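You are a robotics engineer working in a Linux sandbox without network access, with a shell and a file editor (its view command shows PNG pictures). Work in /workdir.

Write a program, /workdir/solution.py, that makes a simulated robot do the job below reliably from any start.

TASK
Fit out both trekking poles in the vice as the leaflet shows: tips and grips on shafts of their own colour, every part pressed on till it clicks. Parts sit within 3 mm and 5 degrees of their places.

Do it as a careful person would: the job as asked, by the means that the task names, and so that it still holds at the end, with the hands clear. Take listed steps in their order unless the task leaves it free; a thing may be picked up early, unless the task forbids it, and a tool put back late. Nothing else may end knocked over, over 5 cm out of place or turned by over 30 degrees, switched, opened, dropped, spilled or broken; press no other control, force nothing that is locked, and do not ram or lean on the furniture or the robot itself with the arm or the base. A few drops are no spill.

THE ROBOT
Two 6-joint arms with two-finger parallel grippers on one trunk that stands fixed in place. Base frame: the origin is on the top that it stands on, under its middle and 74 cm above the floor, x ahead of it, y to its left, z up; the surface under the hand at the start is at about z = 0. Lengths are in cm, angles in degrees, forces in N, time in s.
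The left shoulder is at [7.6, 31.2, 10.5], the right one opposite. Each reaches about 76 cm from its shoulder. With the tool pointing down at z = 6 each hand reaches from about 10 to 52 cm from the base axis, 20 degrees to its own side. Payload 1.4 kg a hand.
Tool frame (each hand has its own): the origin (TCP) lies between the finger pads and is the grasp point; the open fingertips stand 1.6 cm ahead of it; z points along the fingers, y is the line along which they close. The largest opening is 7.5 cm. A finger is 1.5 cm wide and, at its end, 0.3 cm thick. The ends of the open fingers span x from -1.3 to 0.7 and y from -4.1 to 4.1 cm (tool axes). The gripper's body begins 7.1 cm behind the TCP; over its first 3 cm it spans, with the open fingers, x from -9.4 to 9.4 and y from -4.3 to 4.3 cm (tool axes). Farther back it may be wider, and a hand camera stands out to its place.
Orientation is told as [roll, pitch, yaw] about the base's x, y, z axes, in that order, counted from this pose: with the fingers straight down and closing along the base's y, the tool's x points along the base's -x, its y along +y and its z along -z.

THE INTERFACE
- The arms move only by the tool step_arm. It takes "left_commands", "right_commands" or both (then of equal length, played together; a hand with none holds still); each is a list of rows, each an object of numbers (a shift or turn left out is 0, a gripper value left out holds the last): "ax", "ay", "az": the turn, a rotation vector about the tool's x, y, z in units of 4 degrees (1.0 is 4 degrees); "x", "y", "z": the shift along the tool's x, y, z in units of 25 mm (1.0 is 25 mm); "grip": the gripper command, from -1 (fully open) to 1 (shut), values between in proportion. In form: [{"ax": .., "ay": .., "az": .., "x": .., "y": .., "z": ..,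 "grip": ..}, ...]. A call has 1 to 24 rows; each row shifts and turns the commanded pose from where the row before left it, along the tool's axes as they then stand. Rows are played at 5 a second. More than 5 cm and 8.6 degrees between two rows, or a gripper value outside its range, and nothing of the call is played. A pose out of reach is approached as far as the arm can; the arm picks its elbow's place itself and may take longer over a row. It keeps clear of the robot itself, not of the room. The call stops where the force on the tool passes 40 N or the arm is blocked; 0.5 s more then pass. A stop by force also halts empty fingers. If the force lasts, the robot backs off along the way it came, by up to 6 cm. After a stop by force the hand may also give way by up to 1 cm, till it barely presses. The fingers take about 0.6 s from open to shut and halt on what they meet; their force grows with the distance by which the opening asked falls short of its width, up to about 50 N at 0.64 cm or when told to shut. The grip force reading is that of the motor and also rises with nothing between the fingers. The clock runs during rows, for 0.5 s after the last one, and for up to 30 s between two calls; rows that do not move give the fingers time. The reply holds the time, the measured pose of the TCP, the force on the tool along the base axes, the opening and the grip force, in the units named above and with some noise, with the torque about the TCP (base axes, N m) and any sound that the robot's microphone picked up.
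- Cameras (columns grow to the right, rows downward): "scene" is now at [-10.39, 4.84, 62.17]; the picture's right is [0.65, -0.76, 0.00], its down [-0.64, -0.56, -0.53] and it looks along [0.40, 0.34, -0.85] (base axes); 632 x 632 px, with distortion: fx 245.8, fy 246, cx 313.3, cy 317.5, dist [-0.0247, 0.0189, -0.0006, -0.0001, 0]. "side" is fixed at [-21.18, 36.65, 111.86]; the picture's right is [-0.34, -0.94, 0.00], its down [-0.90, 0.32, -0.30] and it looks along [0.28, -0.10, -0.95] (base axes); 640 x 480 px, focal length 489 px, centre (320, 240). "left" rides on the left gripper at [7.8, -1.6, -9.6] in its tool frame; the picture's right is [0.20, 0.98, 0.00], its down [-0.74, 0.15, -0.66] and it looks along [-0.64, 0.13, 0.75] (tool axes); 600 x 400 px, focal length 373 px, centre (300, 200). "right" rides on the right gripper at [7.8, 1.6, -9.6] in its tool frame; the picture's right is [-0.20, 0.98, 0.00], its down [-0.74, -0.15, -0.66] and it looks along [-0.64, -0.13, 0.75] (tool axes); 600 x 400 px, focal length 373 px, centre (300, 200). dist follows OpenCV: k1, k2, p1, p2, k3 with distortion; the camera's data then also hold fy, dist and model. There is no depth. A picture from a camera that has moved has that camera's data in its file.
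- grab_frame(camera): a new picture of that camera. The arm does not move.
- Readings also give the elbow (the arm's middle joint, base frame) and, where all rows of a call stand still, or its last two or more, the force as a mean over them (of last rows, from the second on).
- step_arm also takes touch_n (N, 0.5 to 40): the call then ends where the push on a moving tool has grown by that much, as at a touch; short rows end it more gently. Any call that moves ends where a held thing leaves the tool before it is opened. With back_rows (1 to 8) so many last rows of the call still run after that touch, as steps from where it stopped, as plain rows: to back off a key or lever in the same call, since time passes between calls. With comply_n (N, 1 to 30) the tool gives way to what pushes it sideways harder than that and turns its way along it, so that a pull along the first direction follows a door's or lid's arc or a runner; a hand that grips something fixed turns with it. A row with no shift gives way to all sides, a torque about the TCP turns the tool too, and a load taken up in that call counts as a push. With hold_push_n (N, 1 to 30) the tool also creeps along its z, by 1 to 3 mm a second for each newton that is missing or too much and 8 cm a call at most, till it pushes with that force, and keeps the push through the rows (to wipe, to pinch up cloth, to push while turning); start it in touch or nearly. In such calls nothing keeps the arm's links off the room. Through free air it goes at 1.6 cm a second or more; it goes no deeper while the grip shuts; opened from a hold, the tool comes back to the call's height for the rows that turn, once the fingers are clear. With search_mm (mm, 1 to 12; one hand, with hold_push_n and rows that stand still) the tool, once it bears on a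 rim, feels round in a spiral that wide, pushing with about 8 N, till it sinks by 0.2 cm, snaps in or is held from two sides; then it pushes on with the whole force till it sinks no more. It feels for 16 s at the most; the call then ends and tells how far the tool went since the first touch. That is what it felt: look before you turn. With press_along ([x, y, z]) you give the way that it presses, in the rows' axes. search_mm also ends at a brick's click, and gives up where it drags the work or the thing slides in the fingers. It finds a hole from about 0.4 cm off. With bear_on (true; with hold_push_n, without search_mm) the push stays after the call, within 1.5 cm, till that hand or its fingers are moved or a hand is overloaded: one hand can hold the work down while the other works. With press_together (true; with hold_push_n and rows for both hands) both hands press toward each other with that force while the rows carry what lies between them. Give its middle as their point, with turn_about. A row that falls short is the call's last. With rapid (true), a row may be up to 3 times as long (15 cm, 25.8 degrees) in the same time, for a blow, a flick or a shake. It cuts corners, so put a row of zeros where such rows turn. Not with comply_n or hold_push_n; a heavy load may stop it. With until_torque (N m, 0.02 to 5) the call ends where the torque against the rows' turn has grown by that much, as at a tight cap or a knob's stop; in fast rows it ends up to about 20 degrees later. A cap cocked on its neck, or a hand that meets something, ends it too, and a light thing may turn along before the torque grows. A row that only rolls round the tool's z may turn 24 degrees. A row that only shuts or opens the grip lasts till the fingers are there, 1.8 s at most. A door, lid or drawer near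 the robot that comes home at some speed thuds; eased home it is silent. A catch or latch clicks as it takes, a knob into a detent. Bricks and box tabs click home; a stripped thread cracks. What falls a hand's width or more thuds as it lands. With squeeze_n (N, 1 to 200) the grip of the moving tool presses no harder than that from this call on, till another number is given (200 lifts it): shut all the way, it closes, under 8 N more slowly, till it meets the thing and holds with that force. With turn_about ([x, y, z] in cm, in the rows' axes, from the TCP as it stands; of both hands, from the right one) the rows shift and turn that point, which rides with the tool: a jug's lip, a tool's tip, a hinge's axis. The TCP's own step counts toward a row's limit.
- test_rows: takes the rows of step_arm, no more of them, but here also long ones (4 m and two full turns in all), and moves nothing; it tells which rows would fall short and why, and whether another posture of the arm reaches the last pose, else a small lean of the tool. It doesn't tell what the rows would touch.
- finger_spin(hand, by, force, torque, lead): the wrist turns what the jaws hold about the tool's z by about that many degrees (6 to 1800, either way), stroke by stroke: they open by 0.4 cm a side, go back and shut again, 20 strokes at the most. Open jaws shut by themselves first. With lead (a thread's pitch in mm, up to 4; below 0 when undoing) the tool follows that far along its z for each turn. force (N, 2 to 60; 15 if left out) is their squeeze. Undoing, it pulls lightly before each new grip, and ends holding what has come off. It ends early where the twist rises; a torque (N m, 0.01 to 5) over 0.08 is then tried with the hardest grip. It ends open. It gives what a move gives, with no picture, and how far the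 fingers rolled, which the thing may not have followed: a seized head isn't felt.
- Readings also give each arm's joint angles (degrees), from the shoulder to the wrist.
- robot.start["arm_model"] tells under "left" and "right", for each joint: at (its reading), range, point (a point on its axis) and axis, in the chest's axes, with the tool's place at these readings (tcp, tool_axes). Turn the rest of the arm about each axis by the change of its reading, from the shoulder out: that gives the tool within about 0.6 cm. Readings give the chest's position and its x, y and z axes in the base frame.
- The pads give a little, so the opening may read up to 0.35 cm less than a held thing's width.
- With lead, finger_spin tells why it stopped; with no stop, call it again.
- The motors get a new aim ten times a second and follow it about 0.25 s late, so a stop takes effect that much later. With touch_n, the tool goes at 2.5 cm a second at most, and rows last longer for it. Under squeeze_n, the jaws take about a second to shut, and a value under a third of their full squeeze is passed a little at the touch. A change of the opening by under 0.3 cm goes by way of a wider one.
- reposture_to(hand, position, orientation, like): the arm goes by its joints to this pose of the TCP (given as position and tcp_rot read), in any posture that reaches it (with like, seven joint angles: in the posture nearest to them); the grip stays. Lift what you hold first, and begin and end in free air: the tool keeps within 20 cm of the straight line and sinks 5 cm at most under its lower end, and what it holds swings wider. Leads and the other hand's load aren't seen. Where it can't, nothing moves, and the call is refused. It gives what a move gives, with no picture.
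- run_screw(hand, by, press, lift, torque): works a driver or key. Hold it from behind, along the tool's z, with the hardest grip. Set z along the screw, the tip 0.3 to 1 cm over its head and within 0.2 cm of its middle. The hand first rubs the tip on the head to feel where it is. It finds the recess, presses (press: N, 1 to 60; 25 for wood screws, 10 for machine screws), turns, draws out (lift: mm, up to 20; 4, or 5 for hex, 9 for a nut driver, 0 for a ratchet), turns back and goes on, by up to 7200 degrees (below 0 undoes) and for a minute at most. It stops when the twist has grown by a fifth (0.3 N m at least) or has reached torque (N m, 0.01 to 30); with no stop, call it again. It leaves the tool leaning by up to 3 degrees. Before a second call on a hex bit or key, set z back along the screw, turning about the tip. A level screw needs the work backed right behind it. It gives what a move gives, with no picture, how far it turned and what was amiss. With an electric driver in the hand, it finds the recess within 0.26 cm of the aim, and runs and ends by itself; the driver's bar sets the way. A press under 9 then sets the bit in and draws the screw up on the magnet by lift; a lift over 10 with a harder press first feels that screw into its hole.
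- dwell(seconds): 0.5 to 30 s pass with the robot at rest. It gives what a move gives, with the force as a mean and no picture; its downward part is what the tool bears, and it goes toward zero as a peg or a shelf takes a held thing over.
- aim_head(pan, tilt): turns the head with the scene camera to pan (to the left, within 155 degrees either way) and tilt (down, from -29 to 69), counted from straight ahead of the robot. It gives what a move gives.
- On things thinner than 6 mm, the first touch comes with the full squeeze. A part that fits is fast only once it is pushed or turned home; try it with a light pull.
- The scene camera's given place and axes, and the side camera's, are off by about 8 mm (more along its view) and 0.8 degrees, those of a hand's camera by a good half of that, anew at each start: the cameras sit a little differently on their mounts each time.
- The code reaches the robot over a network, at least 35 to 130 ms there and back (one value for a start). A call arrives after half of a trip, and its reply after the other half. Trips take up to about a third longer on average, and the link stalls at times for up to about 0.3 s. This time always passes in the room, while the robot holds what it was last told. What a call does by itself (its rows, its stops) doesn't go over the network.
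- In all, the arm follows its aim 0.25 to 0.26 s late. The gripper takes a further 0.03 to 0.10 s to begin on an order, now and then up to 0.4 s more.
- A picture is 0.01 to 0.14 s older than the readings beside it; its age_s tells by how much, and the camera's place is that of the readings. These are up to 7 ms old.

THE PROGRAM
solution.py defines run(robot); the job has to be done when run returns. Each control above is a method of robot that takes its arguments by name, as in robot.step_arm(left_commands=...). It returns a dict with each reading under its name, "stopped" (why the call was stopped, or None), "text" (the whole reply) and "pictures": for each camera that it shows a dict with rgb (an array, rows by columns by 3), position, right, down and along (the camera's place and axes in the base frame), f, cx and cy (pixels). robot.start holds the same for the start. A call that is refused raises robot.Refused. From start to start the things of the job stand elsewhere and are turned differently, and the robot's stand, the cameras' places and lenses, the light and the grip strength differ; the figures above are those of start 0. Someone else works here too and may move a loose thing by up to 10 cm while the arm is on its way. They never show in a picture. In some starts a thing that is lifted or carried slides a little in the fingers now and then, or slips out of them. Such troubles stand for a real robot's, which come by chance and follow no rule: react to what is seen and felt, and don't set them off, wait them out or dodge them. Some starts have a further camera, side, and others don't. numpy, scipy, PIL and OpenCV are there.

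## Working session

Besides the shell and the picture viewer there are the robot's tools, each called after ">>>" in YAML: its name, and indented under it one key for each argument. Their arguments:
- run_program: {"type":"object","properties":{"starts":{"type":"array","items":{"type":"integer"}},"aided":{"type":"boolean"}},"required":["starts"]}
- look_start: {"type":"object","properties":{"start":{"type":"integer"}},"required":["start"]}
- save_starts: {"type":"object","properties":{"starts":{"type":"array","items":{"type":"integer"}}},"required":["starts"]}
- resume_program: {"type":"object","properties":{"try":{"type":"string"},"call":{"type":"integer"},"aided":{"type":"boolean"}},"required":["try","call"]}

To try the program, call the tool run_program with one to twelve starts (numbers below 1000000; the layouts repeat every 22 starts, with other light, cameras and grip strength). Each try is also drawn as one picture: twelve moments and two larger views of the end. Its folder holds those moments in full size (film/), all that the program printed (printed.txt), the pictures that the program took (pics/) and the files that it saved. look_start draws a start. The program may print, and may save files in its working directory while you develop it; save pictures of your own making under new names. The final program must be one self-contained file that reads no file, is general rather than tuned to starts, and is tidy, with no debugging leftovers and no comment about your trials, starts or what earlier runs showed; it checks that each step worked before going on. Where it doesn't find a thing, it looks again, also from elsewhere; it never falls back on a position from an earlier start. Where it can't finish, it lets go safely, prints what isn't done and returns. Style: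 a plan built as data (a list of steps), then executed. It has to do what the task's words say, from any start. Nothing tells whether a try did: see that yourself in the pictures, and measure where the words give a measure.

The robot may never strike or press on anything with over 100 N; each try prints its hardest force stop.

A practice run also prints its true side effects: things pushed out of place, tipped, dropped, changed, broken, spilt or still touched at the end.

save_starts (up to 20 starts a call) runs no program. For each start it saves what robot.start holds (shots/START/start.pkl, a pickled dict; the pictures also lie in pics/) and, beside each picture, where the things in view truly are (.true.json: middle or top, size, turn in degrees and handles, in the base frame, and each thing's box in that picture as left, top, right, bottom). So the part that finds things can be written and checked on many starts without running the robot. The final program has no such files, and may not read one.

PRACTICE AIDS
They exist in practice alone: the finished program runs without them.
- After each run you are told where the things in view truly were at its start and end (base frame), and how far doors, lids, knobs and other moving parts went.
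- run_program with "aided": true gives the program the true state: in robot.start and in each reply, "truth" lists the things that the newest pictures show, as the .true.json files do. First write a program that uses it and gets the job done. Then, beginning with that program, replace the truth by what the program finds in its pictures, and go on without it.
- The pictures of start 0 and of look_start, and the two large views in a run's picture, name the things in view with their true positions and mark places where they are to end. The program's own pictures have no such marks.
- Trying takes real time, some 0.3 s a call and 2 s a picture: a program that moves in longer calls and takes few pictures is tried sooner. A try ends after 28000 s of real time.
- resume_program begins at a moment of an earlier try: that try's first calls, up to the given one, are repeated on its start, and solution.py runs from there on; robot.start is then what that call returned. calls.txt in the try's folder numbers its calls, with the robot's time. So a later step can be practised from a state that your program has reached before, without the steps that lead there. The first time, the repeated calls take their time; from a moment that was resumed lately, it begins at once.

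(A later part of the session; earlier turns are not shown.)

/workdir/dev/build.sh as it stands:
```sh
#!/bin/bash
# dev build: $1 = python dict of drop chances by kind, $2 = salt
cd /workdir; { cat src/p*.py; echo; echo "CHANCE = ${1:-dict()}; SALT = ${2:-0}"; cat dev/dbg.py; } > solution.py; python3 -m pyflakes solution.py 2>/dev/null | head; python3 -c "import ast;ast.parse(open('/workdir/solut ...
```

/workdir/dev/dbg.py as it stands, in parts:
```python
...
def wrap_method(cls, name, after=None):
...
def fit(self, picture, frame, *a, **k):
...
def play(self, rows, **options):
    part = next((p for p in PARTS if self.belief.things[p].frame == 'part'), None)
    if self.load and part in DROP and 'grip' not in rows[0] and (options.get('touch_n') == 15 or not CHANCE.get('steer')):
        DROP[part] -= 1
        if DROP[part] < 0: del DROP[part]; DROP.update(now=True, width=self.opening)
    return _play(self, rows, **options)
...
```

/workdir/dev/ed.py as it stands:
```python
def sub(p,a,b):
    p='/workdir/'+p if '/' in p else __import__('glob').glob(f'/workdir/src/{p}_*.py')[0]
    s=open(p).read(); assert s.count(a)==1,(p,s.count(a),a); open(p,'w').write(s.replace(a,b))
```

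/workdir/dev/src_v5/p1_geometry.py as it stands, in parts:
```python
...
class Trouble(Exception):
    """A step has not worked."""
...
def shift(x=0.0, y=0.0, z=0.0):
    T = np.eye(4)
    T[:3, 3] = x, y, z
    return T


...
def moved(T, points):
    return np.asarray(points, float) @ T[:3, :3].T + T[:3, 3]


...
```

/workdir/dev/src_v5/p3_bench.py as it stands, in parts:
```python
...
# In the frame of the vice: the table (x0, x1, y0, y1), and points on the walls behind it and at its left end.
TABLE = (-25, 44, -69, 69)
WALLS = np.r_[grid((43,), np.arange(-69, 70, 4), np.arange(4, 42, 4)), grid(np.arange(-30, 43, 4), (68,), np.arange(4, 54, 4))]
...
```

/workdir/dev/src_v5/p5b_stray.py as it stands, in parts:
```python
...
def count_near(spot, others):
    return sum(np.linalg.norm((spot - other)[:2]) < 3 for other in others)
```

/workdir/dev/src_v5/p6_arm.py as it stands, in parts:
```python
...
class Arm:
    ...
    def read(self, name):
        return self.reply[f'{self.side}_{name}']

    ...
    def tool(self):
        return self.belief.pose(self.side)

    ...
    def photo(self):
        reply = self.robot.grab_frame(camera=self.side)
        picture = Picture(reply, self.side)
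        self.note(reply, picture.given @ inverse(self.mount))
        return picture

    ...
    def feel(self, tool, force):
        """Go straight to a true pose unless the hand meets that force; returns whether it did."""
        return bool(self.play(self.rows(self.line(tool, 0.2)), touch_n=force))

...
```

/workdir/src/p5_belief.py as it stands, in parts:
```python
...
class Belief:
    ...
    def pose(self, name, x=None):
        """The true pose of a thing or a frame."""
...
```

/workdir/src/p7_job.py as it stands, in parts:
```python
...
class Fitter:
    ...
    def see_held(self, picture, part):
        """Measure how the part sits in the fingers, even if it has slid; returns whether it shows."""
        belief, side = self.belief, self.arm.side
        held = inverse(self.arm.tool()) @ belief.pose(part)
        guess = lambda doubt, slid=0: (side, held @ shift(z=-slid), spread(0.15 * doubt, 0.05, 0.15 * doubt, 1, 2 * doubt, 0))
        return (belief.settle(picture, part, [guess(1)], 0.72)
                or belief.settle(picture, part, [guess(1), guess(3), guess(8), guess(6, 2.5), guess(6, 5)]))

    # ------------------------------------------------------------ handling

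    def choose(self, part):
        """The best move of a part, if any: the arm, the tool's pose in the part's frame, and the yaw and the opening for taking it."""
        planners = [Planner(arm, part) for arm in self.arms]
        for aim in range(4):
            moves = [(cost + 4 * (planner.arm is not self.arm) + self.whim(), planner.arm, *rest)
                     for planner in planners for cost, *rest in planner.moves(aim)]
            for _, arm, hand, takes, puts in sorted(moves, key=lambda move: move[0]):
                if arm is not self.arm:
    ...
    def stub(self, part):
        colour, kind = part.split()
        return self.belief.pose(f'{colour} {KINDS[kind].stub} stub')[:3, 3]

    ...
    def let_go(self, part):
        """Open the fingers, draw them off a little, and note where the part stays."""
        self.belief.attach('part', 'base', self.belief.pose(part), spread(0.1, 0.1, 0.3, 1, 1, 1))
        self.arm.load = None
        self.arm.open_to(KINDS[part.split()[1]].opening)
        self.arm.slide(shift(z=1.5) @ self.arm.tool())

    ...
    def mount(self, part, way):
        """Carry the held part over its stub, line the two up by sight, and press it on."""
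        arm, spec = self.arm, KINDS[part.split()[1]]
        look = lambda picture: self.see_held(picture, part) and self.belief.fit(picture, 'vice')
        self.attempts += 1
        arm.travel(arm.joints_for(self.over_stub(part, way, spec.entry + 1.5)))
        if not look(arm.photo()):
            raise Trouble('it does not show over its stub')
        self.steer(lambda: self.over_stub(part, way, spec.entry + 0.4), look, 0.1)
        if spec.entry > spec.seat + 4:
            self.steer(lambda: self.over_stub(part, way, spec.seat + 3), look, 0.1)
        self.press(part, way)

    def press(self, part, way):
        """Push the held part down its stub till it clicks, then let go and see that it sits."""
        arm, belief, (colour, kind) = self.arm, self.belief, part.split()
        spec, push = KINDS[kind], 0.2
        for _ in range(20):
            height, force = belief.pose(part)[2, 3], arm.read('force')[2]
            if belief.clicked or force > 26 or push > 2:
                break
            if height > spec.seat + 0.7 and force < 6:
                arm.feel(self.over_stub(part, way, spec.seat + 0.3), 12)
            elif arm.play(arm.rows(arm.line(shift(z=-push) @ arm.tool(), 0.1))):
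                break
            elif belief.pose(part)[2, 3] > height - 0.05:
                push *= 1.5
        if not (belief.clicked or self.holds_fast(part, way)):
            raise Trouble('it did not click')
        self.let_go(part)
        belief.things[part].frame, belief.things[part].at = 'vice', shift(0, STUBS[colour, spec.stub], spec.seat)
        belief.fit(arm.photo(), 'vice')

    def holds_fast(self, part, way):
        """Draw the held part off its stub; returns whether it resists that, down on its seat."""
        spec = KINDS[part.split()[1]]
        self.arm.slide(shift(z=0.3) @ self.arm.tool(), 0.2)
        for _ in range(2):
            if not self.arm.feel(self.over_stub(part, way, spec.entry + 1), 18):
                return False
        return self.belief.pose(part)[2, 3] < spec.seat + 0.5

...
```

```bash
cd /workdir; awk '/^mount blue foot/,/HOME blue foot/' runs/020_start15/log.txt | cut -c1-190;  awk '/^mount red foot/,/HOME red foot/' runs/020_start14/log.txt | cut -c1-190 | tail -12
```

```text
mount blue foot
route [ 7.04 14.04 19.   17.58]
  #347 t=571 R 5 rows   [  2.87 -52.69  14.22] F [ 1.   1.3 -1.5] w 2.39 60.0 
  #348 t=574 R 13 rows   [ 21.84 -38.37  16.92] F [ 0.7 -0.8  0.3] w 2.39 60.1 
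  #349 t=577 R 13 rows   [ 15.71 -21.3   18.52] F [ 0.7 -0.3 -0.2] w 2.39 60.1 
  #350 t=579 R 3 rows   [ 15.38 -21.65  17.68] F [-0.6 -0.4 -1.6] w 2.39 59.6 
    pic99 part  [-0.03  0.    0.01  0.05 -0.52 -0.  ] ok 1.00 n=73 
    pic99 shading -0.45
    pic99 vice  [-0.08 -0.01 -0.06  0.01 -0.14  0.11] ok 0.96 n=420 
  #352 t=581 R 2 rows {'touch_n': 15}  [ 15.4  -21.56  16.6 ] F [0.3 0.4 0.3] w 2.39 59.8 
    pic100 part  [ 0.01  0.   -0.02 -0.   -0.47  0.  ] ok 0.96 n=73 
    pic100 shading -0.44
    pic100 vice  [-0.02 -0.01 -0.02  0.02 -0.07  0.03] ok 0.96 n=427 
  #354 t=583 R 1 rows {'touch_n': 15}  [ 15.46 -21.61  16.48] F [-1.4  0.1  0.5] w 2.39 59.8 
    pic101 part  [-0.    0.   -0.01  0.03 -0.19  0.  ] ok 0.92 n=73 
    pic101 shading -0.44
    pic101 vice  [-0.02 -0.01 -0.01  0.   -0.03  0.02] ok 0.96 n=426 
press blue foot
  #356 t=587 R 13 rows {'touch_n': 12}  [ 15.62 -21.59  14.14] F [0.6 0.2 1.6] w 2.39 60.1 
  #357 t=588 R 2 rows   [ 15.56 -21.58  13.97] F [1.6 0.2 0.3] w 2.39 59.7 
  #358 t=589 R 2 rows   [ 15.65 -21.54  13.71] F [-0.2 -1.2  4. ] w 2.39 60.0 {'heard': 'snap'}
  #359 t=591 R 1 rows  grip -0.15 [ 15.64 -21.51  13.72] F [-0.1  0.9  0.1] w 4.28 0.0 
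  #360 t=592 R 2 rows   [ 15.61 -21.53  15.14] F [-0.7 -1.5 -1.9] w 4.28 0.2 
    BELIEF blue foot [ 16.32 -21.5   12.4 ] foot 10.59 tilt 0.4 TRUE ([16.2, -21.5, 12.4], 2, [10.6, 14.3])
    pic102 vice  [-0.05 -0.02 -0.06  0.14 -0.15 -0.18] ok 0.89 n=506 
take red grip
route [15.14 16.   10.8 ]
route [15.14 22.   15.72]
choose red grip right lean 25 hold 6.5 twist -0
measure red 17
route [15.14 22.   17.2 ]
route [15.14 22.   17.2 ]
  #365 t=600 R 6 rows   [ 15.54 -21.5   21.89] F [ 0.3 -0.8 -1.1] w 4.28 0.0 
  #366 t=604 R 16 rows   [20.35  2.83 17.38] F [-1.4 -0.3  0. ] w 4.28 0.1 
    pic103 red   [ 0.01 -0.1   0.05 -0.07 -0.02 -0.11] ok 1.00 n=236 
route [17.36 16.   10.69]
route [17.36 19.   15.62]
choose red grip right lean 20 hold 6.6 twist -0
  #370 t=609 R 1 rows  grip -0.55 [20.34  2.92 17.38] F [-0.5 -2.5 -1.7] w 5.81 0.0 
route [17.38 16.   10.69]
  #371 t=613 R 8 rows   [27.6  12.75 16.05] F [2.5 4.4 1.7] w 5.81 0.1 
  #372 t=615 R 5 rows   [27.76 12.57 10.56] F [1.9 3.6 0.8] w 5.81 0.1 
    pic104 red   [-0.13  0.06  0.02 -0.09  0.03 -0.01] ok 0.99 n=255 
  #374 t=616 R 3 rows {'touch_n': 15}  [27.8  12.63  8.64] F [2.8 5.4 0.7] w 5.81 0.1 
    pic105 red   [-0.01  0.01 -0.02 -0.03  0.03 -0.01] ok 0.97 n=317 
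  #376 t=618 R 2 rows {'touch_n': 15}  [27.72 12.65  7.71] F [ 1.3  4.4 -0.2] w 5.81 0.0 
    pic106 red   [ 0.05 -0.01  0.01  0.    0.01 -0.04] ok 0.99 n=315 
  #378 t=620 R 1 rows  grip 1.00 [27.74 12.7   7.78] F [-0.6 -0.5  0.8] w 3.03 60.0 
  #379 t=622 R 6 rows   [27.76 12.59 10.84] F [-1.2 -1.8 -0.8] w 3.03 59.3 
    pic107 part  [ 0.14 -0.01  0.04 -0.06  0.31 -0.  ] ok 0.99 n=167 
    pic107 shading -0.11
    pic107 red   [-0.03  0.03  0.    0.01  0.01 -0.07] ok 1.00 n=45 
    BELIEF red grip [28.41 12.75  9.99] foot 4.04 tilt 0.2 TRUE ([28.1, 12.8, 10.0], 0, [4.1, 16.0])
route [10.81 17.81 22.   15.71]
mount red grip
route [10.81 17.81 22.   15.71]
  #382 t=626 R 6 rows   [27.79 12.69 17.82] F [-0.6 -2.8 -1.8] w 3.03 59.1 
  #383 t=630 R 15 rows   [ 15.51 -12.81  21.95] F [1.2 0.8 1. ] w 3.03 59.9 
  #384 t=631 R 5 rows   [ 15.71 -12.89  15.57] F [ 0.8  1.8 -0.2] w 3.03 60.3 
    pic108 part  [-0.    0.01 -0.   -0.07  0.06 -0.  ] ok 1.00 n=168 
    pic108 shading -0.10
    pic108 vice  [-0.01 -0.04 -0.01 -0.   -0.14  0.08] ok 0.88 n=247 
  #386 t=634 R 2 rows {'touch_n': 15}  [ 15.62 -12.57  14.65] F [ 0.3 -0.4  0.6] w 3.03 59.8 
    pic109 part  [ 0.01  0.   -0.   -0.02  0.03 -0.  ] ok 1.00 n=168 
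    pic109 shading -0.10
    pic109 vice  [ 0.06 -0.03 -0.    0.   -0.14 -0.06] ok 0.85 n=259 {'blue foot': 0.0}
  #388 t=636 R 1 rows {'touch_n': 15}  [ 15.45 -12.61  14.62] F [1.3 0.1 0.3] w 3.03 59.8 
    pic110 part  [ 0.    0.   -0.   -0.01  0.01 -0.  ] ok 1.00 n=168 
    pic110 shading -0.10
    pic110 vice  [-0.   -0.03 -0.    0.04 -0.03  0.01] ok 0.91 n=258 
press red grip
  #390 t=641 R 16 rows {'touch_n': 12}  [ 15.38 -12.64  11.64] F [0.8 1.  1.1] w 3.03 59.6 
  #391 t=642 R 2 rows   [ 15.38 -12.61  11.42] F [ 0.3 -0.2  1.2] w 3.03 59.9 
  #392 t=643 R 2 rows   [ 15.45 -12.68  11.28] F [-0.6  0.6  3.3] w 3.03 59.3 
  #393 t=644 R 2 rows   [ 15.45 -12.68  11.15] F [1.2 0.5 7.8] w 3.03 59.7 {'heard': 'snap'}
  #394 t=646 R 1 rows  grip -0.55 [ 15.49 -12.67  11.18] F [-0.1  0.2  0.4] w 5.84 0.0 
  #395 t=646 R 2 rows   [ 15.44 -12.61  12.62] F [-1.2 -1.4 -1.7] w 5.84 0.1 
    BELIEF red grip [ 16.15 -12.63  10.39] foot 4.44 tilt 0.0 TRUE ([16.0, -12.5, 10.5], 0, [4.5, 16.4])
    pic111 vice  [-0.01 -0.01  0.05  0.    0.01  0.14] ok 0.97 n=469 
take blue grip
route [12.61 22.   17.65 10.65]
route [12.61 19.61 22.   15.56]
choose blue grip right lean 15 hold 6.6 twist -28
measure blue 17
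route [12.61 22.   17.03]
route [12.61 22.   17.03]
  #400 t=655 R 7 rows   [ 15.28 -12.45  21.95] F [ 0.4 -0.4 -1.7] w 5.84 0.1 
  #401 t=659 R 17 rows   [ 21.58 -33.42  19.55] F [ 1.2 -0.7  1.4] w 5.84 0.1 
  #402 t=663 R 17 rows   [  6.83 -41.74  17.16] F [ 0.9 -0.3 -1.1] w 5.84 0.1 
    pic112 blue  [-0.02 -0.02 -0.02  0.05  0.01  0.06] ok 0.96 n=242 
route [17.16 16.   10.72]
route [17.16 15.62]
choose blue grip right lean 15 hold 6.6 twist -28
  #406 t=668 R 1 rows  grip -0.55 [  6.82 -41.74  17.16] F [ 0.7 -0.7 -0.3] w 5.84 0.1 
route [17.16 16.   10.72]
  #407 t=671 R 6 rows   [  9.75 -45.51  15.93] F [-0.9  0.7  0.7] w 5.84 0.0 
  #408 t=673 R 5 rows   [  9.65 -45.33  10.84] F [ 1.6 -0.6  1.3] w 5.84 0.1 
    pic113 blue  [-0.02 -0.05  0.02  0.04 -0.05  0.06] ok 0.97 n=335 
  #410 t=675 R 3 rows {'touch_n': 15}  [  9.81 -45.28   8.7 ] F [-0.2 -1.8  0.7] w 5.84 0.0 
    pic114 blue  [-0.05 -0.02 -0.02  0.02 -0.02 -0.15] ok 0.96 n=384 
  #412 t=676 R 2 rows {'touch_n': 15}  [  9.85 -45.45   7.77] F [-1.2  0.3  0.7] w 5.84 0.1 
    pic115 blue  [-0.02 -0.01  0.    0.01 -0.04 -0.07] ok 0.95 n=395 
  #414 t=678 R 1 rows  grip 1.00 [  9.79 -45.41   7.78] F [ 0.3 -1.1  0.7] w 3.04 59.9 
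  #415 t=680 R 7 rows   [  9.75 -45.53  10.66] F [-0.1  0.5 -1.9] w 3.04 60.0 
    pic116 part  [-0.03 -0.05  0.02  0.51  0.65  0.  ] ok 0.94 n=159 
    pic116 shading -0.20
    pic116 blue  [-0.01  0.02 -0.01  0.02 -0.02  0.26] ok 0.90 n=125 
    BELIEF blue grip [  9.58 -45.83   9.82] foot 3.87 tilt 0.7 TRUE ([9.5, -45.6, 9.8], 0, [3.9, 15.8])
route [10.63 19.   15.67]
mount blue grip
route [10.63 19.   15.67]
  #418 t=685 R 6 rows   [ 10.01 -45.48  19.04] F [-0.8  1.2 -2.6] w 3.04 59.5 
  #419 t=690 R 18 rows   [ 15.44 -29.97  15.69] F [ 0.1 -0.3  1.9] w 3.04 60.4 
    pic117 part  [-0.01 -0.01  0.03  0.05  0.05  0.  ] ok 0.93 n=159 
    pic117 shading -0.14
    pic117 vice  [-0.02 -0.02 -0.03  0.08  0.01 -0.03] ok 0.84 n=69 
  #421 t=692 R 2 rows {'touch_n': 15}  [ 15.47 -30.1   14.63] F [0.6 0.8 0.1] w 3.04 59.9 
    pic118 part  [-0.01 -0.    0.04  0.02 -0.15  0.  ] ok 0.83 n=162 
    pic118 shading -0.05
    pic118 vice  [ 0.01  0.04 -0.01  0.05 -0.04  0.  ] ok 0.72 n=72 
press blue grip
  #423 t=697 R 16 rows {'touch_n': 12}  [ 15.55 -30.11  11.5 ] F [ 0.7 -0.8  0.4] w 3.04 59.3 
  #424 t=698 R 2 rows   [ 15.54 -30.12  11.33] F [ 1.1 -0.4 -0.2] w 3.04 59.9 
  #425 t=699 R 2 rows   [ 15.54 -30.18  11.11] F [0.4 2.9 6.7] w 3.04 59.9 {'heard': 'snap'}
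  #426 t=700 R 1 rows  grip -0.55 [ 15.55 -30.16  11.13] F [-0.5 -0.9  0.1] w 5.83 0.1 
  #427 t=701 R 2 rows   [ 15.73 -30.19  12.5 ] F [-0.5  1.1 -1. ] w 5.83 0.0 
    BELIEF blue grip [ 16.12 -30.71  10.32] foot 4.37 tilt 0.1 TRUE ([16.0, -30.5, 10.5], 0, [4.5, 16.4])
    pic119 vice  [-0.05  0.03  0.06  0.19 -0.23  0.04] ok 0.91 n=274 {'blue basket': 0.4}
take red cap
route [12.49 19.   19.    5.53]
route [12.49 19.   19.86]
choose red cap right lean 15 hold 2.0 twist -7
measure red 17
route [12.49 19.   17.07]
route [12.49 19.   17.07]
  #432 t=710 R 7 rows   [ 15.68 -30.06  19.02] F [-0.3 -1.1 -1.6] w 5.83 0.0 
  #433 t=715 R 23 rows   [15.78  4.29 17.1 ] F [1.2 3.9 2.8] w 5.83 0.0 
    pic120 red   [ 0.04 -0.11 -0.01 -0.1  -0.04 -0.14] ok 0.99 n=109 
route [17.07  5.59]
route [17.07 22.   19.92]
choose red cap right lean 15 hold 2.0 twist -14
  #437 t=719 R 1 rows  grip -0.41 [15.78  4.29 17.07] F [-0.1  0.7 -0.9] w 5.36 0.1 
route [17.07  5.59]
  #438 t=722 R 10 rows   [15.71 16.99  5.63] F [ 0.2 -6.1 -1.6] w 5.36 0.0 
    pic121 red   [0.08 0.06 0.03 0.01 0.03 0.02] ok 0.99 n=179 
  #440 t=724 R 2 rows {'touch_n': 15}  [15.69 16.73  4.11] F [ 1.5  3.  -0.3] w 5.36 0.0 
    pic122 red   [-0.03 -0.   -0.05 -0.03  0.11  0.03] ok 0.96 n=183 
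  #442 t=725 R 2 rows {'touch_n': 15}  [15.64 16.86  3.5 ] F [0.3 0.5 0.2] w 5.36 0.1 
    pic123 red   [ 0.08 -0.01  0.02  0.02 -0.    0.01] ok 0.95 n=190 
  #444 t=726 R 1 rows {'touch_n': 15}  [15.7  16.96  3.27] F [ 0.2 -0.6  0.6] w 5.36 0.1 
    pic124 red   [-0.03  0.01  0.04  0.04 -0.03  0.02] ok 0.97 n=187 
  #446 t=728 R 1 rows {'touch_n': 15}  [15.67 16.88  3.02] F [-0.4 -2.3 -0.4] w 5.36 0.0 
    pic125 red   [-0.   -0.01 -0.02 -0.01  0.01  0.02] ok 0.96 n=188 
  #448 t=729 R 1 rows  grip 1.00 [15.63 16.93  3.03] F [-0.9 -0.7  2.1] w 3.44 59.8 
  #449 t=731 R 7 rows   [15.77 16.72  5.87] F [ 0.1 -1.6 -0.8] w 3.44 59.8 
    pic126 part  [-0.03 -0.01  0.   -0.13 -0.96 -0.  ] ok 1.00 n=69 
    pic126 shading 0.08
    pic126 red   [-0.18  0.08 -0.   -0.05  0.02  0.19] ok 0.95 n=87 
    BELIEF red cap [16.63 16.88  4.84] foot 3.84 tilt 0.9 TRUE ([16.2, 17.0, 4.8], 0, [3.8, 5.8])
route [ 5.85 22.   19.75]
mount red cap
route [ 5.85 22.   19.75]
  #452 t=739 R 19 rows   [  9.74 -12.17  22.04] F [-0.4  0.4  0.7] w 3.44 59.8 
  #453 t=740 R 5 rows   [ 15.57 -13.03  19.82] F [-0.6  0.9  1.3] w 3.44 59.7 
    pic127 part  [ 0.03  0.   -0.02  0.01 -0.37  0.  ] ok 1.00 n=71 
    pic127 shading -0.02
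    pic127 vice  [ 0.   -0.02 -0.01 -0.11 -0.    0.14] ok 0.99 n=270 
  #455 t=743 R 2 rows {'touch_n': 15}  [ 15.6  -12.56  18.58] F [0.1 0.5 1.1] w 3.44 59.7 
    pic128 part  [ 0.01  0.   -0.01  0.07 -0.28  0.  ] ok 0.94 n=70 
    pic128 shading 0.01
    pic128 vice  [ 0.02 -0.02 -0.01 -0.02 -0.03  0.04] ok 0.99 n=267 
  #457 t=745 R 1 rows {'touch_n': 15}  [ 15.53 -12.62  18.64] F [0.7 0.4 0.1] w 3.44 60.4 
    pic129 part  [ 0.    0.   -0.    0.06 -0.16  0.  ] ok 0.94 n=72 
    pic129 shading 0.00
    pic129 vice  [ 0.03 -0.03 -0.01 -0.03 -0.04 -0.01] ok 0.98 n=266 
press red cap
  #459 t=748 R 5 rows {'touch_n': 12}  [ 15.53 -12.63  17.68] F [-0.2  0.3  1.2] w 3.44 59.6 
  #460 t=748 R 2 rows   [ 15.42 -12.59  17.51] F [1.4 0.6 1.1] w 3.44 59.5 
  #461 t=750 R 2 rows   [ 15.44 -12.61  17.44] F [0.8 0.4 6.8] w 3.44 59.4 
  #462 t=751 R 2 rows   [ 15.48 -12.6   17.33] F [ 1.1 -1.2  9. ] w 3.44 60.1 {'heard': 'snap'}
  #463 t=752 R 1 rows  grip -0.41 [ 15.53 -12.62  17.36] F [-0.2 -0.3  0.4] w 5.25 0.0 
  #464 t=753 R 2 rows   [ 15.4  -12.73  18.52] F [-0.5 -1.  -1.9] w 5.25 0.1 
    BELIEF red cap [ 16.16 -12.56  16.47] foot 15.47 tilt 0.3 TRUE ([16.0, -12.5, 16.5], 0, [15.5, 17.5])
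    pic130 vice  [-0.01 -0.01 -0.01  0.01  0.03  0.09] ok 0.99 n=342 
take blue cap
route [18.51 22.   22.    5.56]
route [18.51 22.   22.   19.89]
choose blue cap right lean 30 hold 1.9 twist -21
measure blue 17
route [18.51 22.   22.   17.16]
route [18.51 22.   22.   17.16]
  #469 t=758 R 4 rows   [ 15.43 -12.61  21.98] F [ 0.  -1.2 -1.2] w 5.25 0.1 
  #470 t=762 R 19 rows   [ 21.91 -36.11  22.4 ] F [ 0.9  0.8 -0.4] w 5.25 0.1 
  #471 t=767 R 19 rows   [  2.49 -44.18  22.01] F [ 0.  -0.1  1.2] w 5.25 0.1 
  #472 t=769 R 6 rows   [  2.72 -44.04  17.11] F [ 0.2  1.  -0.6] w 5.25 0.0 
    pic131 blue  [ 0.    0.02 -0.02  0.06  0.02 -0.09] ok 0.98 n=119 
route [17.11  5.55]
route [17.11 22.   22.   19.88]
choose blue cap right lean 30 hold 1.9 twist -21
  #476 t=772 R 1 rows  grip -0.41 [  2.71 -44.05  17.12] F [ 1.   1.  -0.5] w 5.25 0.0 
route [17.12  5.55]
  #477 t=775 R 10 rows   [ -1.72 -49.93   5.61] F [ 0.1 -0.6  1. ] w 5.25 0.0 
    pic132 blue  [-0.  0.  0.  0. -0. -0.] FAILED 0.22 n=178 
lose blue cap
TROUBLE in take it is not where it should be
TROUBLE in take it is not where it should be
blue cap: it is not where it should be
recover blue cap
  #479 t=777 R 7 rows   [ -1.81 -50.07   8.38] F [-1.1  0.5 -0.7] w 5.25 0.0 
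take blue cap
measure blue 17
route [ 8.38 17.11]
route [ 8.38 17.11]
  #481 t=781 R 12 rows   [  5.06 -43.74  16.97] F [-1.1  1.2 -0.5] w 5.25 0.0 
    pic133 blue  [-0.09  0.   -0.01  0.02 -0.   -0.24] ok 0.99 n=78 
seek blue cap 50
next [ -8.99 -51.45   0.  ] 0
  #483 t=783 R 1 rows  grip -1.00 [  5.13 -43.69  16.96] F [-0.1  2.2 -0.3] w 7.5 0.1 
route [16.96 17.21]
route [16.96 17.21]
  #485 t=786 R 9 rows   [ -3.79 -44.38  17.24] F [ 1.8  0.4 -1.2] w 7.5 0.0 
    pic134 vice  [ 0.  0.  0. -0.  0. -0.] FAILED 0.00 n=0 
    pic134 red   [-0.  0.  0.  0. -0.  0.] FAILED 0.00 n=0 
    pic134 blue  [ 0.13 -0.01 -0.01  0.03 -0.11  0.11] ok 1.00 n=42 
    pic135 evidence
patches [array([  2.25, -52.35,   1.  ])]
patches [array([  2.25, -52.35,   1.  ])]
next [  2.25 -52.35   1.  ] 1
  #487 t=787 R 1 rows  grip -1.00 [ -3.79 -44.38  17.24] F [ 1.1 -0.4  0.1] w 7.5 0.1 
route [17.24 10.14]
route [17.24 10.14]
  #489 t=791 R 9 rows   [  3.13 -46.79  10.12] F [ 0.   2.6 -0.5] w 7.5 0.0 
    pic136 vice  [-0.  0.  0. -0. -0.  0.] FAILED 0.00 n=0 
    pic136 red   [ 0. -0.  0. -0.  0.  0.] FAILED 0.00 n=0 
    pic136 blue  [-0.06 -0.14 -0.03  0.04  0.09 -0.01] ok 1.00 n=107 
    pic137 evidence
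patches [array([  2.18, -52.35,   1.  ])]
patches [array([  2.18, -52.35,   1.  ])]
    pic137 part  [-0.   -0.09  0.04  0.62 -0.57  0.01] ok 0.95 n=61 
    pic137 shading 0.75
    pic137 part  [-0.  0.  0. -0.  0.  0.] FAILED 0.35 n=86 
    pic137 part  [-0.29  0.39 -0.36 -3.49 -1.29  1.69] ok 0.65 n=63 
    pic137 shading 0.64
    pic137 part  [ 0.  0.  0.  0.  0. -0.] FAILED 0.43 n=83 
    pic137 part  [-0.  0.  0.  0. -0. -0.] FAILED 0.41 n=86 
    pic137 part  [0. 0. 0. 0. 0. 0.] FAILED 0.42 n=86 
confirm blue cap
route [10.13  8.02]
route [10.13  8.02]
  #492 t=796 R 10 rows   [  2.62 -49.48   8.05] F [-0.6 -1.1  1. ] w 7.5 0.0 
    pic138 part  [ 0.13 -0.01  0.06  0.46  0.05 -0.  ] ok 1.00 n=68 
    pic138 shading 0.67
    pic138 part  [ 0.  0.  0.  0. -0.  0.] FAILED 0.14 n=96 
    BELIEF blue cap [  2.02 -52.37   2.01] foot 1.00 tilt 1.2 TRUE ([2.0, -52.3, 2.0], 0, [1.0, 3.0])
route [ 8.08 10.    5.57]
route [ 8.08 22.   19.84]
choose blue cap right lean 30 hold 1.8 twist 28
  #496 t=800 R 1 rows  grip -0.41 [  2.62 -49.5    8.05] F [-1.1 -0.1 -0.3] w 5.27 0.0 
route [ 8.05 10.    5.57]
  #497 t=802 R 3 rows   [  2.6  -49.48   9.99] F [0.  0.  0.2] w 5.27 0.1 
  #498 t=805 R 11 rows   [  1.57 -52.11   5.56] F [-0.5 -1.9  0.6] w 5.27 0.1 
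    pic139 part  [0.01 0.02 0.   0.03 0.89 0.07] ok 0.99 n=93 
  #500 t=806 R 2 rows {'touch_n': 15}  [  1.48 -52.3    4.19] F [-0.2 -0.4  0.2] w 5.27 0.1 
    pic140 part  [ 0.    0.01  0.01 -0.12  0.08  0.01] ok 1.00 n=103 
  #502 t=808 R 2 rows {'touch_n': 15}  [  1.69 -52.25   3.14] F [-0.1 -0.1  2.5] w 5.27 0.1 
    pic141 part  [-0.07 -0.01 -0.02 -0.17  0.01  0.07] ok 1.00 n=106 
  #504 t=809 R 1 rows  grip 1.00 [  1.66 -52.3    3.14] F [-0.2 -0.8  0.7] w 3.4 59.8 
  #505 t=811 R 6 rows   [  1.83 -52.26   6.18] F [ 1.5  0.9 -1.4] w 3.4 60.8 
    pic142 part  [-0.03 -0.   -0.04  0.09  0.21  0.  ] ok 1.00 n=71 
    pic142 shading -0.09
    BELIEF blue cap [  2.24 -52.4    5.08] foot 4.07 tilt 1.0 TRUE ([2.2, -52.2, 5.1], 0, [4.1, 6.1])
route [ 6.18 22.   19.78]
mount blue cap
route [ 6.18 22.   19.78]
  #508 t=819 R 20 rows   [ 18.8  -30.47  21.94] F [-0.2 -1.3 -0.4] w 3.4 59.5 
  #509 t=820 R 4 rows   [ 15.67 -30.21  19.91] F [0.3 0.6 1.1] w 3.4 60.3 
    pic143 part  [ 0.01 -0.    0.01  0.08  0.31  0.  ] ok 1.00 n=71 
    pic143 shading -0.23
    pic143 vice  [ 0.04 -0.    0.03 -0.11  0.02  0.9 ] ok 0.97 n=101 
  #511 t=822 R 2 rows {'touch_n': 15}  [ 15.32 -30.27  18.65] F [1.  0.4 0.8] w 3.4 60.8 
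    pic144 part  [-0.   -0.    0.    0.07 -0.11 -0.  ] ok 0.97 n=71 
    pic144 shading -0.20
    pic144 vice  [-0.01 -0.01 -0.01 -0.07 -0.    0.  ] ok 0.97 n=113 
  #513 t=824 R 1 rows {'touch_n': 15}  [ 15.48 -30.32  18.65] F [-0.7  0.1  0. ] w 3.4 59.8 
    pic145 part  [-0.   -0.    0.    0.05 -0.04  0.  ] ok 0.97 n=71 
    pic145 shading -0.20
    pic145 vice  [-0.   -0.01  0.01 -0.02 -0.01 -0.02] ok 0.98 n=110 
press blue cap
  #515 t=826 R 5 rows {'touch_n': 12}  [ 15.53 -30.42  17.74] F [0.8 0.4 0.4] w 3.4 60.3 
  #516 t=827 R 2 rows   [ 15.53 -30.45  17.56] F [0.8 1.2 0.4] w 3.4 60.3 
  #517 t=828 R 2 rows   [ 15.58 -30.44  17.42] F [-0.7  1.3  7. ] w 3.4 59.9 
  #518 t=830 R 2 rows   [ 15.55 -30.43  17.3 ] F [-3.   0.8 10.7] w 3.47 59.6 {'heard': 'snap'}
  #519 t=831 R 1 rows  grip -0.41 [ 15.52 -30.36  17.32] F [-0.4  0.   0.1] w 5.33 0.0 
  #520 t=832 R 2 rows   [ 15.56 -30.45  18.6 ] F [-0.1  0.9 -2.3] w 5.33 0.1 
    BELIEF blue cap [ 16.15 -30.68  16.42] foot 15.41 tilt 0.7 TRUE ([16.0, -30.5, 16.5], 0, [15.5, 17.5])
    pic146 vice  [-0.05  0.02  0.   -0.03 -0.04 -0.04] ok 0.98 n=206 
route [18.6 22.  22. ]
  #522 t=835 R 4 rows   [ 15.6  -30.54  22.05] F [-0.4  0.   0.6] w 5.33 0.0 
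  #523 t=837 R 7 rows   [ 24.98 -30.12  21.86] F [ 0.1 -0.4 -0.1] w 5.33 0.0 
Both poles are fitted out.
real time 960.7833137512207
  #395 t=615 R 2 rows   [ 15.12 -40.14  17.3 ] F [-0.1  0.1  4.3] w 3.46 56.4 
  #396 t=616 R 2 rows   [ 15.12 -40.16  17.26] F [-0.2  1.1  6.9] w 3.46 55.4 
  #397 t=618 R 4 rows   [ 15.11 -40.13  17.11] F [-2.3  2.5 19.4] w 3.46 56.4 {'heard': 'snap'}
  #398 t=619 R 1 rows  grip -0.41 [ 15.05 -40.08  16.75] F [0.3 0.5 0.8] w 5.35 0.1 
  #399 t=620 R 2 rows   [ 15.08 -40.07  18.12] F [-0.7  0.7 -2.7] w 5.35 0.1 
    BELIEF blue cap [ 16.58 -40.32  16.33] foot 15.32 tilt 0.4 TRUE ([16.0, -40.5, 16.5], 0, [15.5, 17.5])
    pic105 vice  [ 0.03 -0.02 -0.02 -0.   -0.02  0.02] ok 0.98 n=194 
route [18.16 22.   22.  ]
  #401 t=622 R 4 rows   [ 15.12 -40.2   21.99] F [ 0.5  0.8 -2.1] w 5.35 0.0 
  #402 t=625 R 11 rows   [ 24.74 -33.12  22.18] F [-0.4 -0.1 -0.5] w 5.35 0.1 
Both poles are fitted out.
real time 717.5059132575989
```

```bash
cd /workdir; cat src/p5b_stray.py; awk '/^take blue basket/,/next/' runs/020_start20/log.txt | cut -c1-170 | head -40
```

```text
# ---------------------------------------------------------------- finding a part that is not in its place

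class Evidence:
    """What a picture tells of a missing part, on a grid just above the table.

    The map is 1 where the part's paint shows and nothing known explains that, -1 where the part cannot be, else 0.
    """

    STEP, LEVEL = 0.25, 1.0
    GRID = np.stack(np.meshgrid(np.arange(*TABLE[:2], STEP), np.arange(*TABLE[2:], STEP), [LEVEL], indexing='ij'), -1)[:, :, 0]
    # What may look like a paint, in shade, in gloss or in print.
    MIMICS = {'red': ('paper', 'robot'), 'blue': ('paper', 'robot'), 'black': ('paper', 'robot', 'black', 'grey', 'steel'),
              'grey': ('paper', 'robot', 'black', 'grey', 'steel', 'vice')}

    def __init__(self, belief, picture, shape):
        camera = belief.pose(picture.camera) if picture.camera in belief.rests else picture.given
        self.shape, self.eye, self.solids = shape, camera[:3, 3], list(belief.scenery().values())
        self.cells = moved(belief.pose('vice'), self.GRID)
        self.rays, uv = unit(self.cells - self.eye), picture.project(camera, self.cells)
        seen = picture.shows(uv) & (self.rays[..., 2] < -0.4)
        paints, heights = np.full(seen.shape, -1), np.full(seen.shape, np.inf)
        depth, _, paints[seen], _ = cast(self.solids, self.eye, self.rays[seen])
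        heights[seen] = self.eye[2] + depth * self.rays[seen][:, 2]
        # The flanks of the vice lie in shade, as dark as the robot.
        paints[(paints == PAINT['vice']) & (heights < VICE_TOP - 0.05)] = PAINT['robot']
        self.flat, self.map = heights < VICE_TOP + 0.1, np.zeros(seen.shape, np.float32)
        if (paints == PAINT['table']).sum() < 400:
            return
        tones = sample(picture.tones, uv.clip(-9, 999))
        tones -= np.percentile(tones[paints == PAINT['table']], 50, 0) - tone(RGB[PAINT['table']])
        blur = np.ones((2 * round(0.022 * np.median(depth) / self.STEP) + 1,) * 2, np.uint8)
        near = {paint: cv2.dilate(np.uint8(paints == paint), blur) > 0 for paint in np.unique(paints[seen])}
        known = np.min([np.where(near[paint], self.unlike(tones, paint), 99) for paint in near], 0)
        own = self.unlike(tones, PAINT[shape.coat])
        shows = seen & (own < 3) & (own < known - 1)
        for paint in self.MIMICS[shape.coat]:
            shows &= ~near.get(PAINT[paint], np.zeros_like(seen)) | self.flat & (shape.coat in COLOURS)
        self.map[self.flat & (own > known + 1)], self.map[shows] = -1, 1

    @staticmethod
    def unlike(tones, paint):
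        """How far tones are from a paint in any light and shade, in standard deviations."""
        wants = tone(np.outer((0.3, 0.42, 0.6, 0.8, 1.1), RGB[paint]))
        slack = 0.06 + 0.1 * np.linalg.norm(wants[-1, 1:])
        return np.sqrt(np.min([(((tones - want) / np.float32([0.15, slack, slack])) ** 2).sum(-1) for want in wants], 0))

    def patches(self):
        """Where the paint shows, the largest patch first: its cell, and the spot on which the part would rest there."""
        mask = cv2.morphologyEx(np.uint8(self.map > 0), cv2.MORPH_OPEN, np.ones((2, 2), np.uint8))
        _, _, stats, middles = cv2.connectedComponentsWithStats(cv2.morphologyEx(mask, cv2.MORPH_CLOSE, np.ones((5, 5), np.uint8)))
        areas, found = stats[1:, cv2.CC_STAT_AREA] * self.STEP ** 2, []
        for index in np.argsort(-areas)[:(areas > 2).sum()][:6]:
            cell = tuple(np.rint(middles[index + 1, ::-1]).astype(int))
            ray = self.rays[cell]
            height = min(VICE_TOP, self.eye[2] + cast(self.solids, self.eye, ray[None])[0][0] * ray[2])
            found.append((cell, self.eye + ray * (height + 1 - self.eye[2]) / ray[2] - UP))
        return found

    def poses(self, cell, spot, tilts):
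        """The poses near a patch whose silhouettes cover it best, two for each tilt."""
        half, play = round(1.5 * self.shape.bound / self.STEP) + 6, round((self.shape.bound / 2 + 1) / self.STEP)
        window = lambda array, r: array[np.ix_(*(np.arange(c - r, c + r + 1).clip(0, n - 1) for c, n in zip(cell, array.shape)))]
        rays, around, found = window(self.rays, half).reshape(-1, 3), window(self.map, half + play), []
        along = np.array([self.cells[1, 0] - self.cells[0, 0], self.cells[0, 1] - self.cells[0, 0]])
        for tilt in tilts:
            scored = []
            for yaw in range(0, 360, 10 if tilt % 180 else 360):
                pose = self.shape.resting(spot, yaw, tilt)
                middle = moved(pose, self.shape.middle)
                pose = shift(*self.rays[cell] * (middle[2] - spot[2] - 1) / self.rays[cell][2] * (1, 1, 0)) @ pose
                outline = np.float32(cast([(self.shape, pose)], self.eye, rays)[1] >= 0).reshape(2 * half + 1, -1)
                _, score, _, best = cv2.minMaxLoc(cv2.matchTemplate(around, outline, cv2.TM_CCORR))
                step = (np.array(best[::-1]) - play) @ along * (self.eye[2] - middle[2]) / (self.eye[2] - self.LEVEL)
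                scored.append((score, yaw, shift(*step) @ pose))
            first = max(scored, key=lambda item: item[0])
            others = [item for item in scored if abs(wrapped(item[1] - first[1])) > 90]
            found += [first, *sorted(others, key=lambda item: -item[0])[:1]]
        top = max(item[0] for item in found)
        return [pose for score, _, pose in sorted(found, key=lambda item: -item[0]) if score > 0.6 * top]


class Search:
    """Where to look for a lost part: at patches of its paint, or else where most is unseen near its last place."""

    def __init__(self, belief, last):
        self.last, self.hints, self.visits = last, [], []
        self.cells = moved(belief.pose('vice'), Evidence.GRID * (1, 1, 0))
        solids = [*belief.solids().values(), *((arm.body.socket, shift()) for arm in belief.arms.values())]
        points = np.concatenate([moved(T, shape.cloud) for shape, T in solids])
        self.unseen = cKDTree(points[points[:, 2] < 8, :2]).query(self.cells[..., :2])[0] > 1.2
        self.unseen &= (np.abs(moved(inverse(belief.pose('leaflet')), self.cells) - (10, 0, 0)) > (20, 22, 1)).any(-1)

    def note(self, evidence, close):
        """Take the hints from a picture; only a close one rules out what it shows."""
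        self.hints += [spot for _, spot in evidence.patches()[:3]]
        self.unseen &= ~(evidence.flat & close & (np.linalg.norm(self.cells - evidence.eye, axis=-1) < 42))

    def next_spot(self):
        """The spot to look at next, None at the end, and how often a hint has led there by then."""
        for hint in sorted(self.hints, key=lambda hint: np.linalg.norm(hint - self.last)):
            if count_near(hint, self.visits) < 2:
                self.visits.append(hint)
                return hint, count_near(hint, self.visits)
        room = cv2.erode(np.float32(self.unseen), np.ones((5, 5), np.uint8))
        chance = cv2.GaussianBlur(room / (((self.cells - self.last) ** 2).sum(-1) + 25) ** 1.5, (0, 0), 4 / Evidence.STEP) * room
        spot = self.cells[np.unravel_index(chance.argmax(), chance.shape)]
        self.unseen &= np.linalg.norm(self.cells - spot, axis=-1) > 3
        return spot if chance.any() else None, 0


def count_near(spot, others):
    return sum(np.linalg.norm((spot - other)[:2]) < 3 for other in others)
take blue basket
route [10.5  17.5  19.    5.28]
route [10.5  17.5  19.   16.17]
choose blue basket right lean 10 hold 2.0 twist -21
measure blue 17
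route [10.5  17.5  17.02]
route [10.5  17.5  17.02]
  #160 t=274 R 5 rows   [ 16.15 -14.1   17.51] F [ 0.2  0.2 -0.4] w 6.36 0.1 
  #161 t=278 R 18 rows   [ 22.04 -34.4   17.27] F [ 0.2 -1.1  0.8] w 6.36 0.1 
  #162 t=282 R 18 rows   [  6.66 -44.68  16.98] F [ 1.  -0.5 -0.2] w 6.36 0.0 
    pic45 blue  [ 0.02  0.03 -0.01  0.05 -0.12  0.15] ok 0.99 n=278 
route [17.03 19.    5.25]
route [17.03 16.13 16.13]
choose blue basket right lean 10 hold 2.0 twist -21
  #166 t=288 R 1 rows  grip -0.71 [  6.66 -44.67  16.98] F [0.7 0.4 0.1] w 6.36 0.1 
route [16.98 19.    5.25]
  #167 t=291 R 9 rows   [  8.61 -58.65  19.02] F [ 0.   2.8 -2.2] w 6.36 0.0 
  #168 t=293 R 8 rows   [  8.76 -58.66   5.28] F [ 0.2 -0.7  0.9] w 6.36 0.0 
    pic46 blue  [0. 0. 0. 0. 0. 0.] FAILED 0.51 n=146 
lose blue basket
TROUBLE in take it is not where it should be
TROUBLE in take it is not where it should be
blue basket: it is not where it should be
recover blue basket
  #170 t=296 R 7 rows   [  8.66 -58.71   7.99] F [-0.3  0.1 -1.1] w 6.36 0.1 
take blue basket
measure blue 17
route [ 7.99 19.   17.05]
route [ 7.99 19.   17.05]
  #172 t=299 R 7 rows   [  8.73 -58.69  19.07] F [ 0.2  1.8 -1. ] w 6.36 0.0 
  #173 t=301 R 8 rows   [  4.9  -47.23  17.05] F [ 0.2 -0.8  1.1] w 6.36 0.1 
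    pic47 blue  [ 0.    0.01 -0.02  0.05 -0.04  0.  ] ok 0.97 n=293 
seek blue basket 50
next [  9.31 -66.98   0.  ] 0
take blue basket
measure blue 17
route [ 8.59 15.59 17.04]
route [ 8.59 15.59 17.04]
  #257 t=428 R 5 rows   [  9.3  -58.35  15.63] F [ 0.8 -2.7  1. ] w 6.38 0.1 
  #258 t=432 R 15 rows   [  5.07 -47.3   17.13] F [ 0.  -1.2  1.2] w 6.38 0.0 
```

```bash
cd /workdir; export OMP_NUM_THREADS=1; python3 - <<'E'
exec(open('dev/ed.py').read())
sub('p3',"TABLE = (-25, 44, -69, 69)","TABLE = (-24, 42, -66, 66)")
sub('p5b',"""        self.last, self.hints, self.visits = last, [], []
""","""        self.last, self.hints, self.visits, self.views = last, [], [], 0
""")
sub('p5b',"cKDTree(points[points[:, 2] < 8, :2])","cKDTree(points[np.abs(points[:, 2] - 5) < 3, :2])")
sub('p5b','''        """The spot to look at next, None at the end, and how often a hint has led there by then."""
        for hint in sorted(self.hints, key=lambda hint: np.linalg.norm(hint - self.last)):
            if count_near(hint, self.visits) < 2:
''','''        """The spot to look at next, None at the end, and how often a hint has led there by then. Far hints have to wait."""
        self.views += 1
        if self.views == 1:
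            return self.last, 0
        for hint in sorted(self.hints, key=lambda hint: np.linalg.norm(hint - self.last)):
            if count_near(hint, self.visits) < 2 and np.linalg.norm(hint - self.last) < 6 + 5 * self.views:
''')
sub('p7',"""            raise Trouble('it did not click')
        self.let_go(part)
""","""            raise Trouble('it did not click')
        if kind == 'foot':
            self.straighten(part)
        self.let_go(part)
""")
sub('p7',"""    def holds_fast(self, part, way):""",'''    def straighten(self, part):
        """Bring the held top of a pile back over the middle of its stub, on which the pile has some play."""
        arm, belief = self.arm, self.belief
        for _ in range(4):
            if not self.see_on_stub(arm.photo(), part):
                return
            off = (self.stub(part) - moved(belief.pose(part), belief.things[part].shape.middle)) * (1, 1, 0)
            if not 0.08 < np.linalg.norm(off) < 0.5 or arm.feel(shift(*0.8 * off) @ arm.tool(), 8):
                return

    def holds_fast(self, part, way):''')
sub('p7',"""        look = lambda picture: self.see_held(picture, part) and self.belief.fit(picture, 'vice')
""","""        look = lambda picture: self.see_on_stub(picture, part)
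""")
sub('p7',"""    # ------------------------------------------------------------ handling
""",'''    def see_at_vice(self, picture, part):
        """Measure the held part and the vice in one picture; returns whether both show."""
        return self.see_held(picture, part) and bool(self.belief.fit(picture, 'vice'))

    # ------------------------------------------------------------ handling
''')
s=open('src/p7_job.py').read().replace('see_on_stub','see_at_vice'); open('src/p7_job.py','w').write(s)
E
cat >> dev/dbg.py <<'E'
wrap_method(Fitter, 'straighten')
E
dev/build.sh
```

```text
(no output)
```

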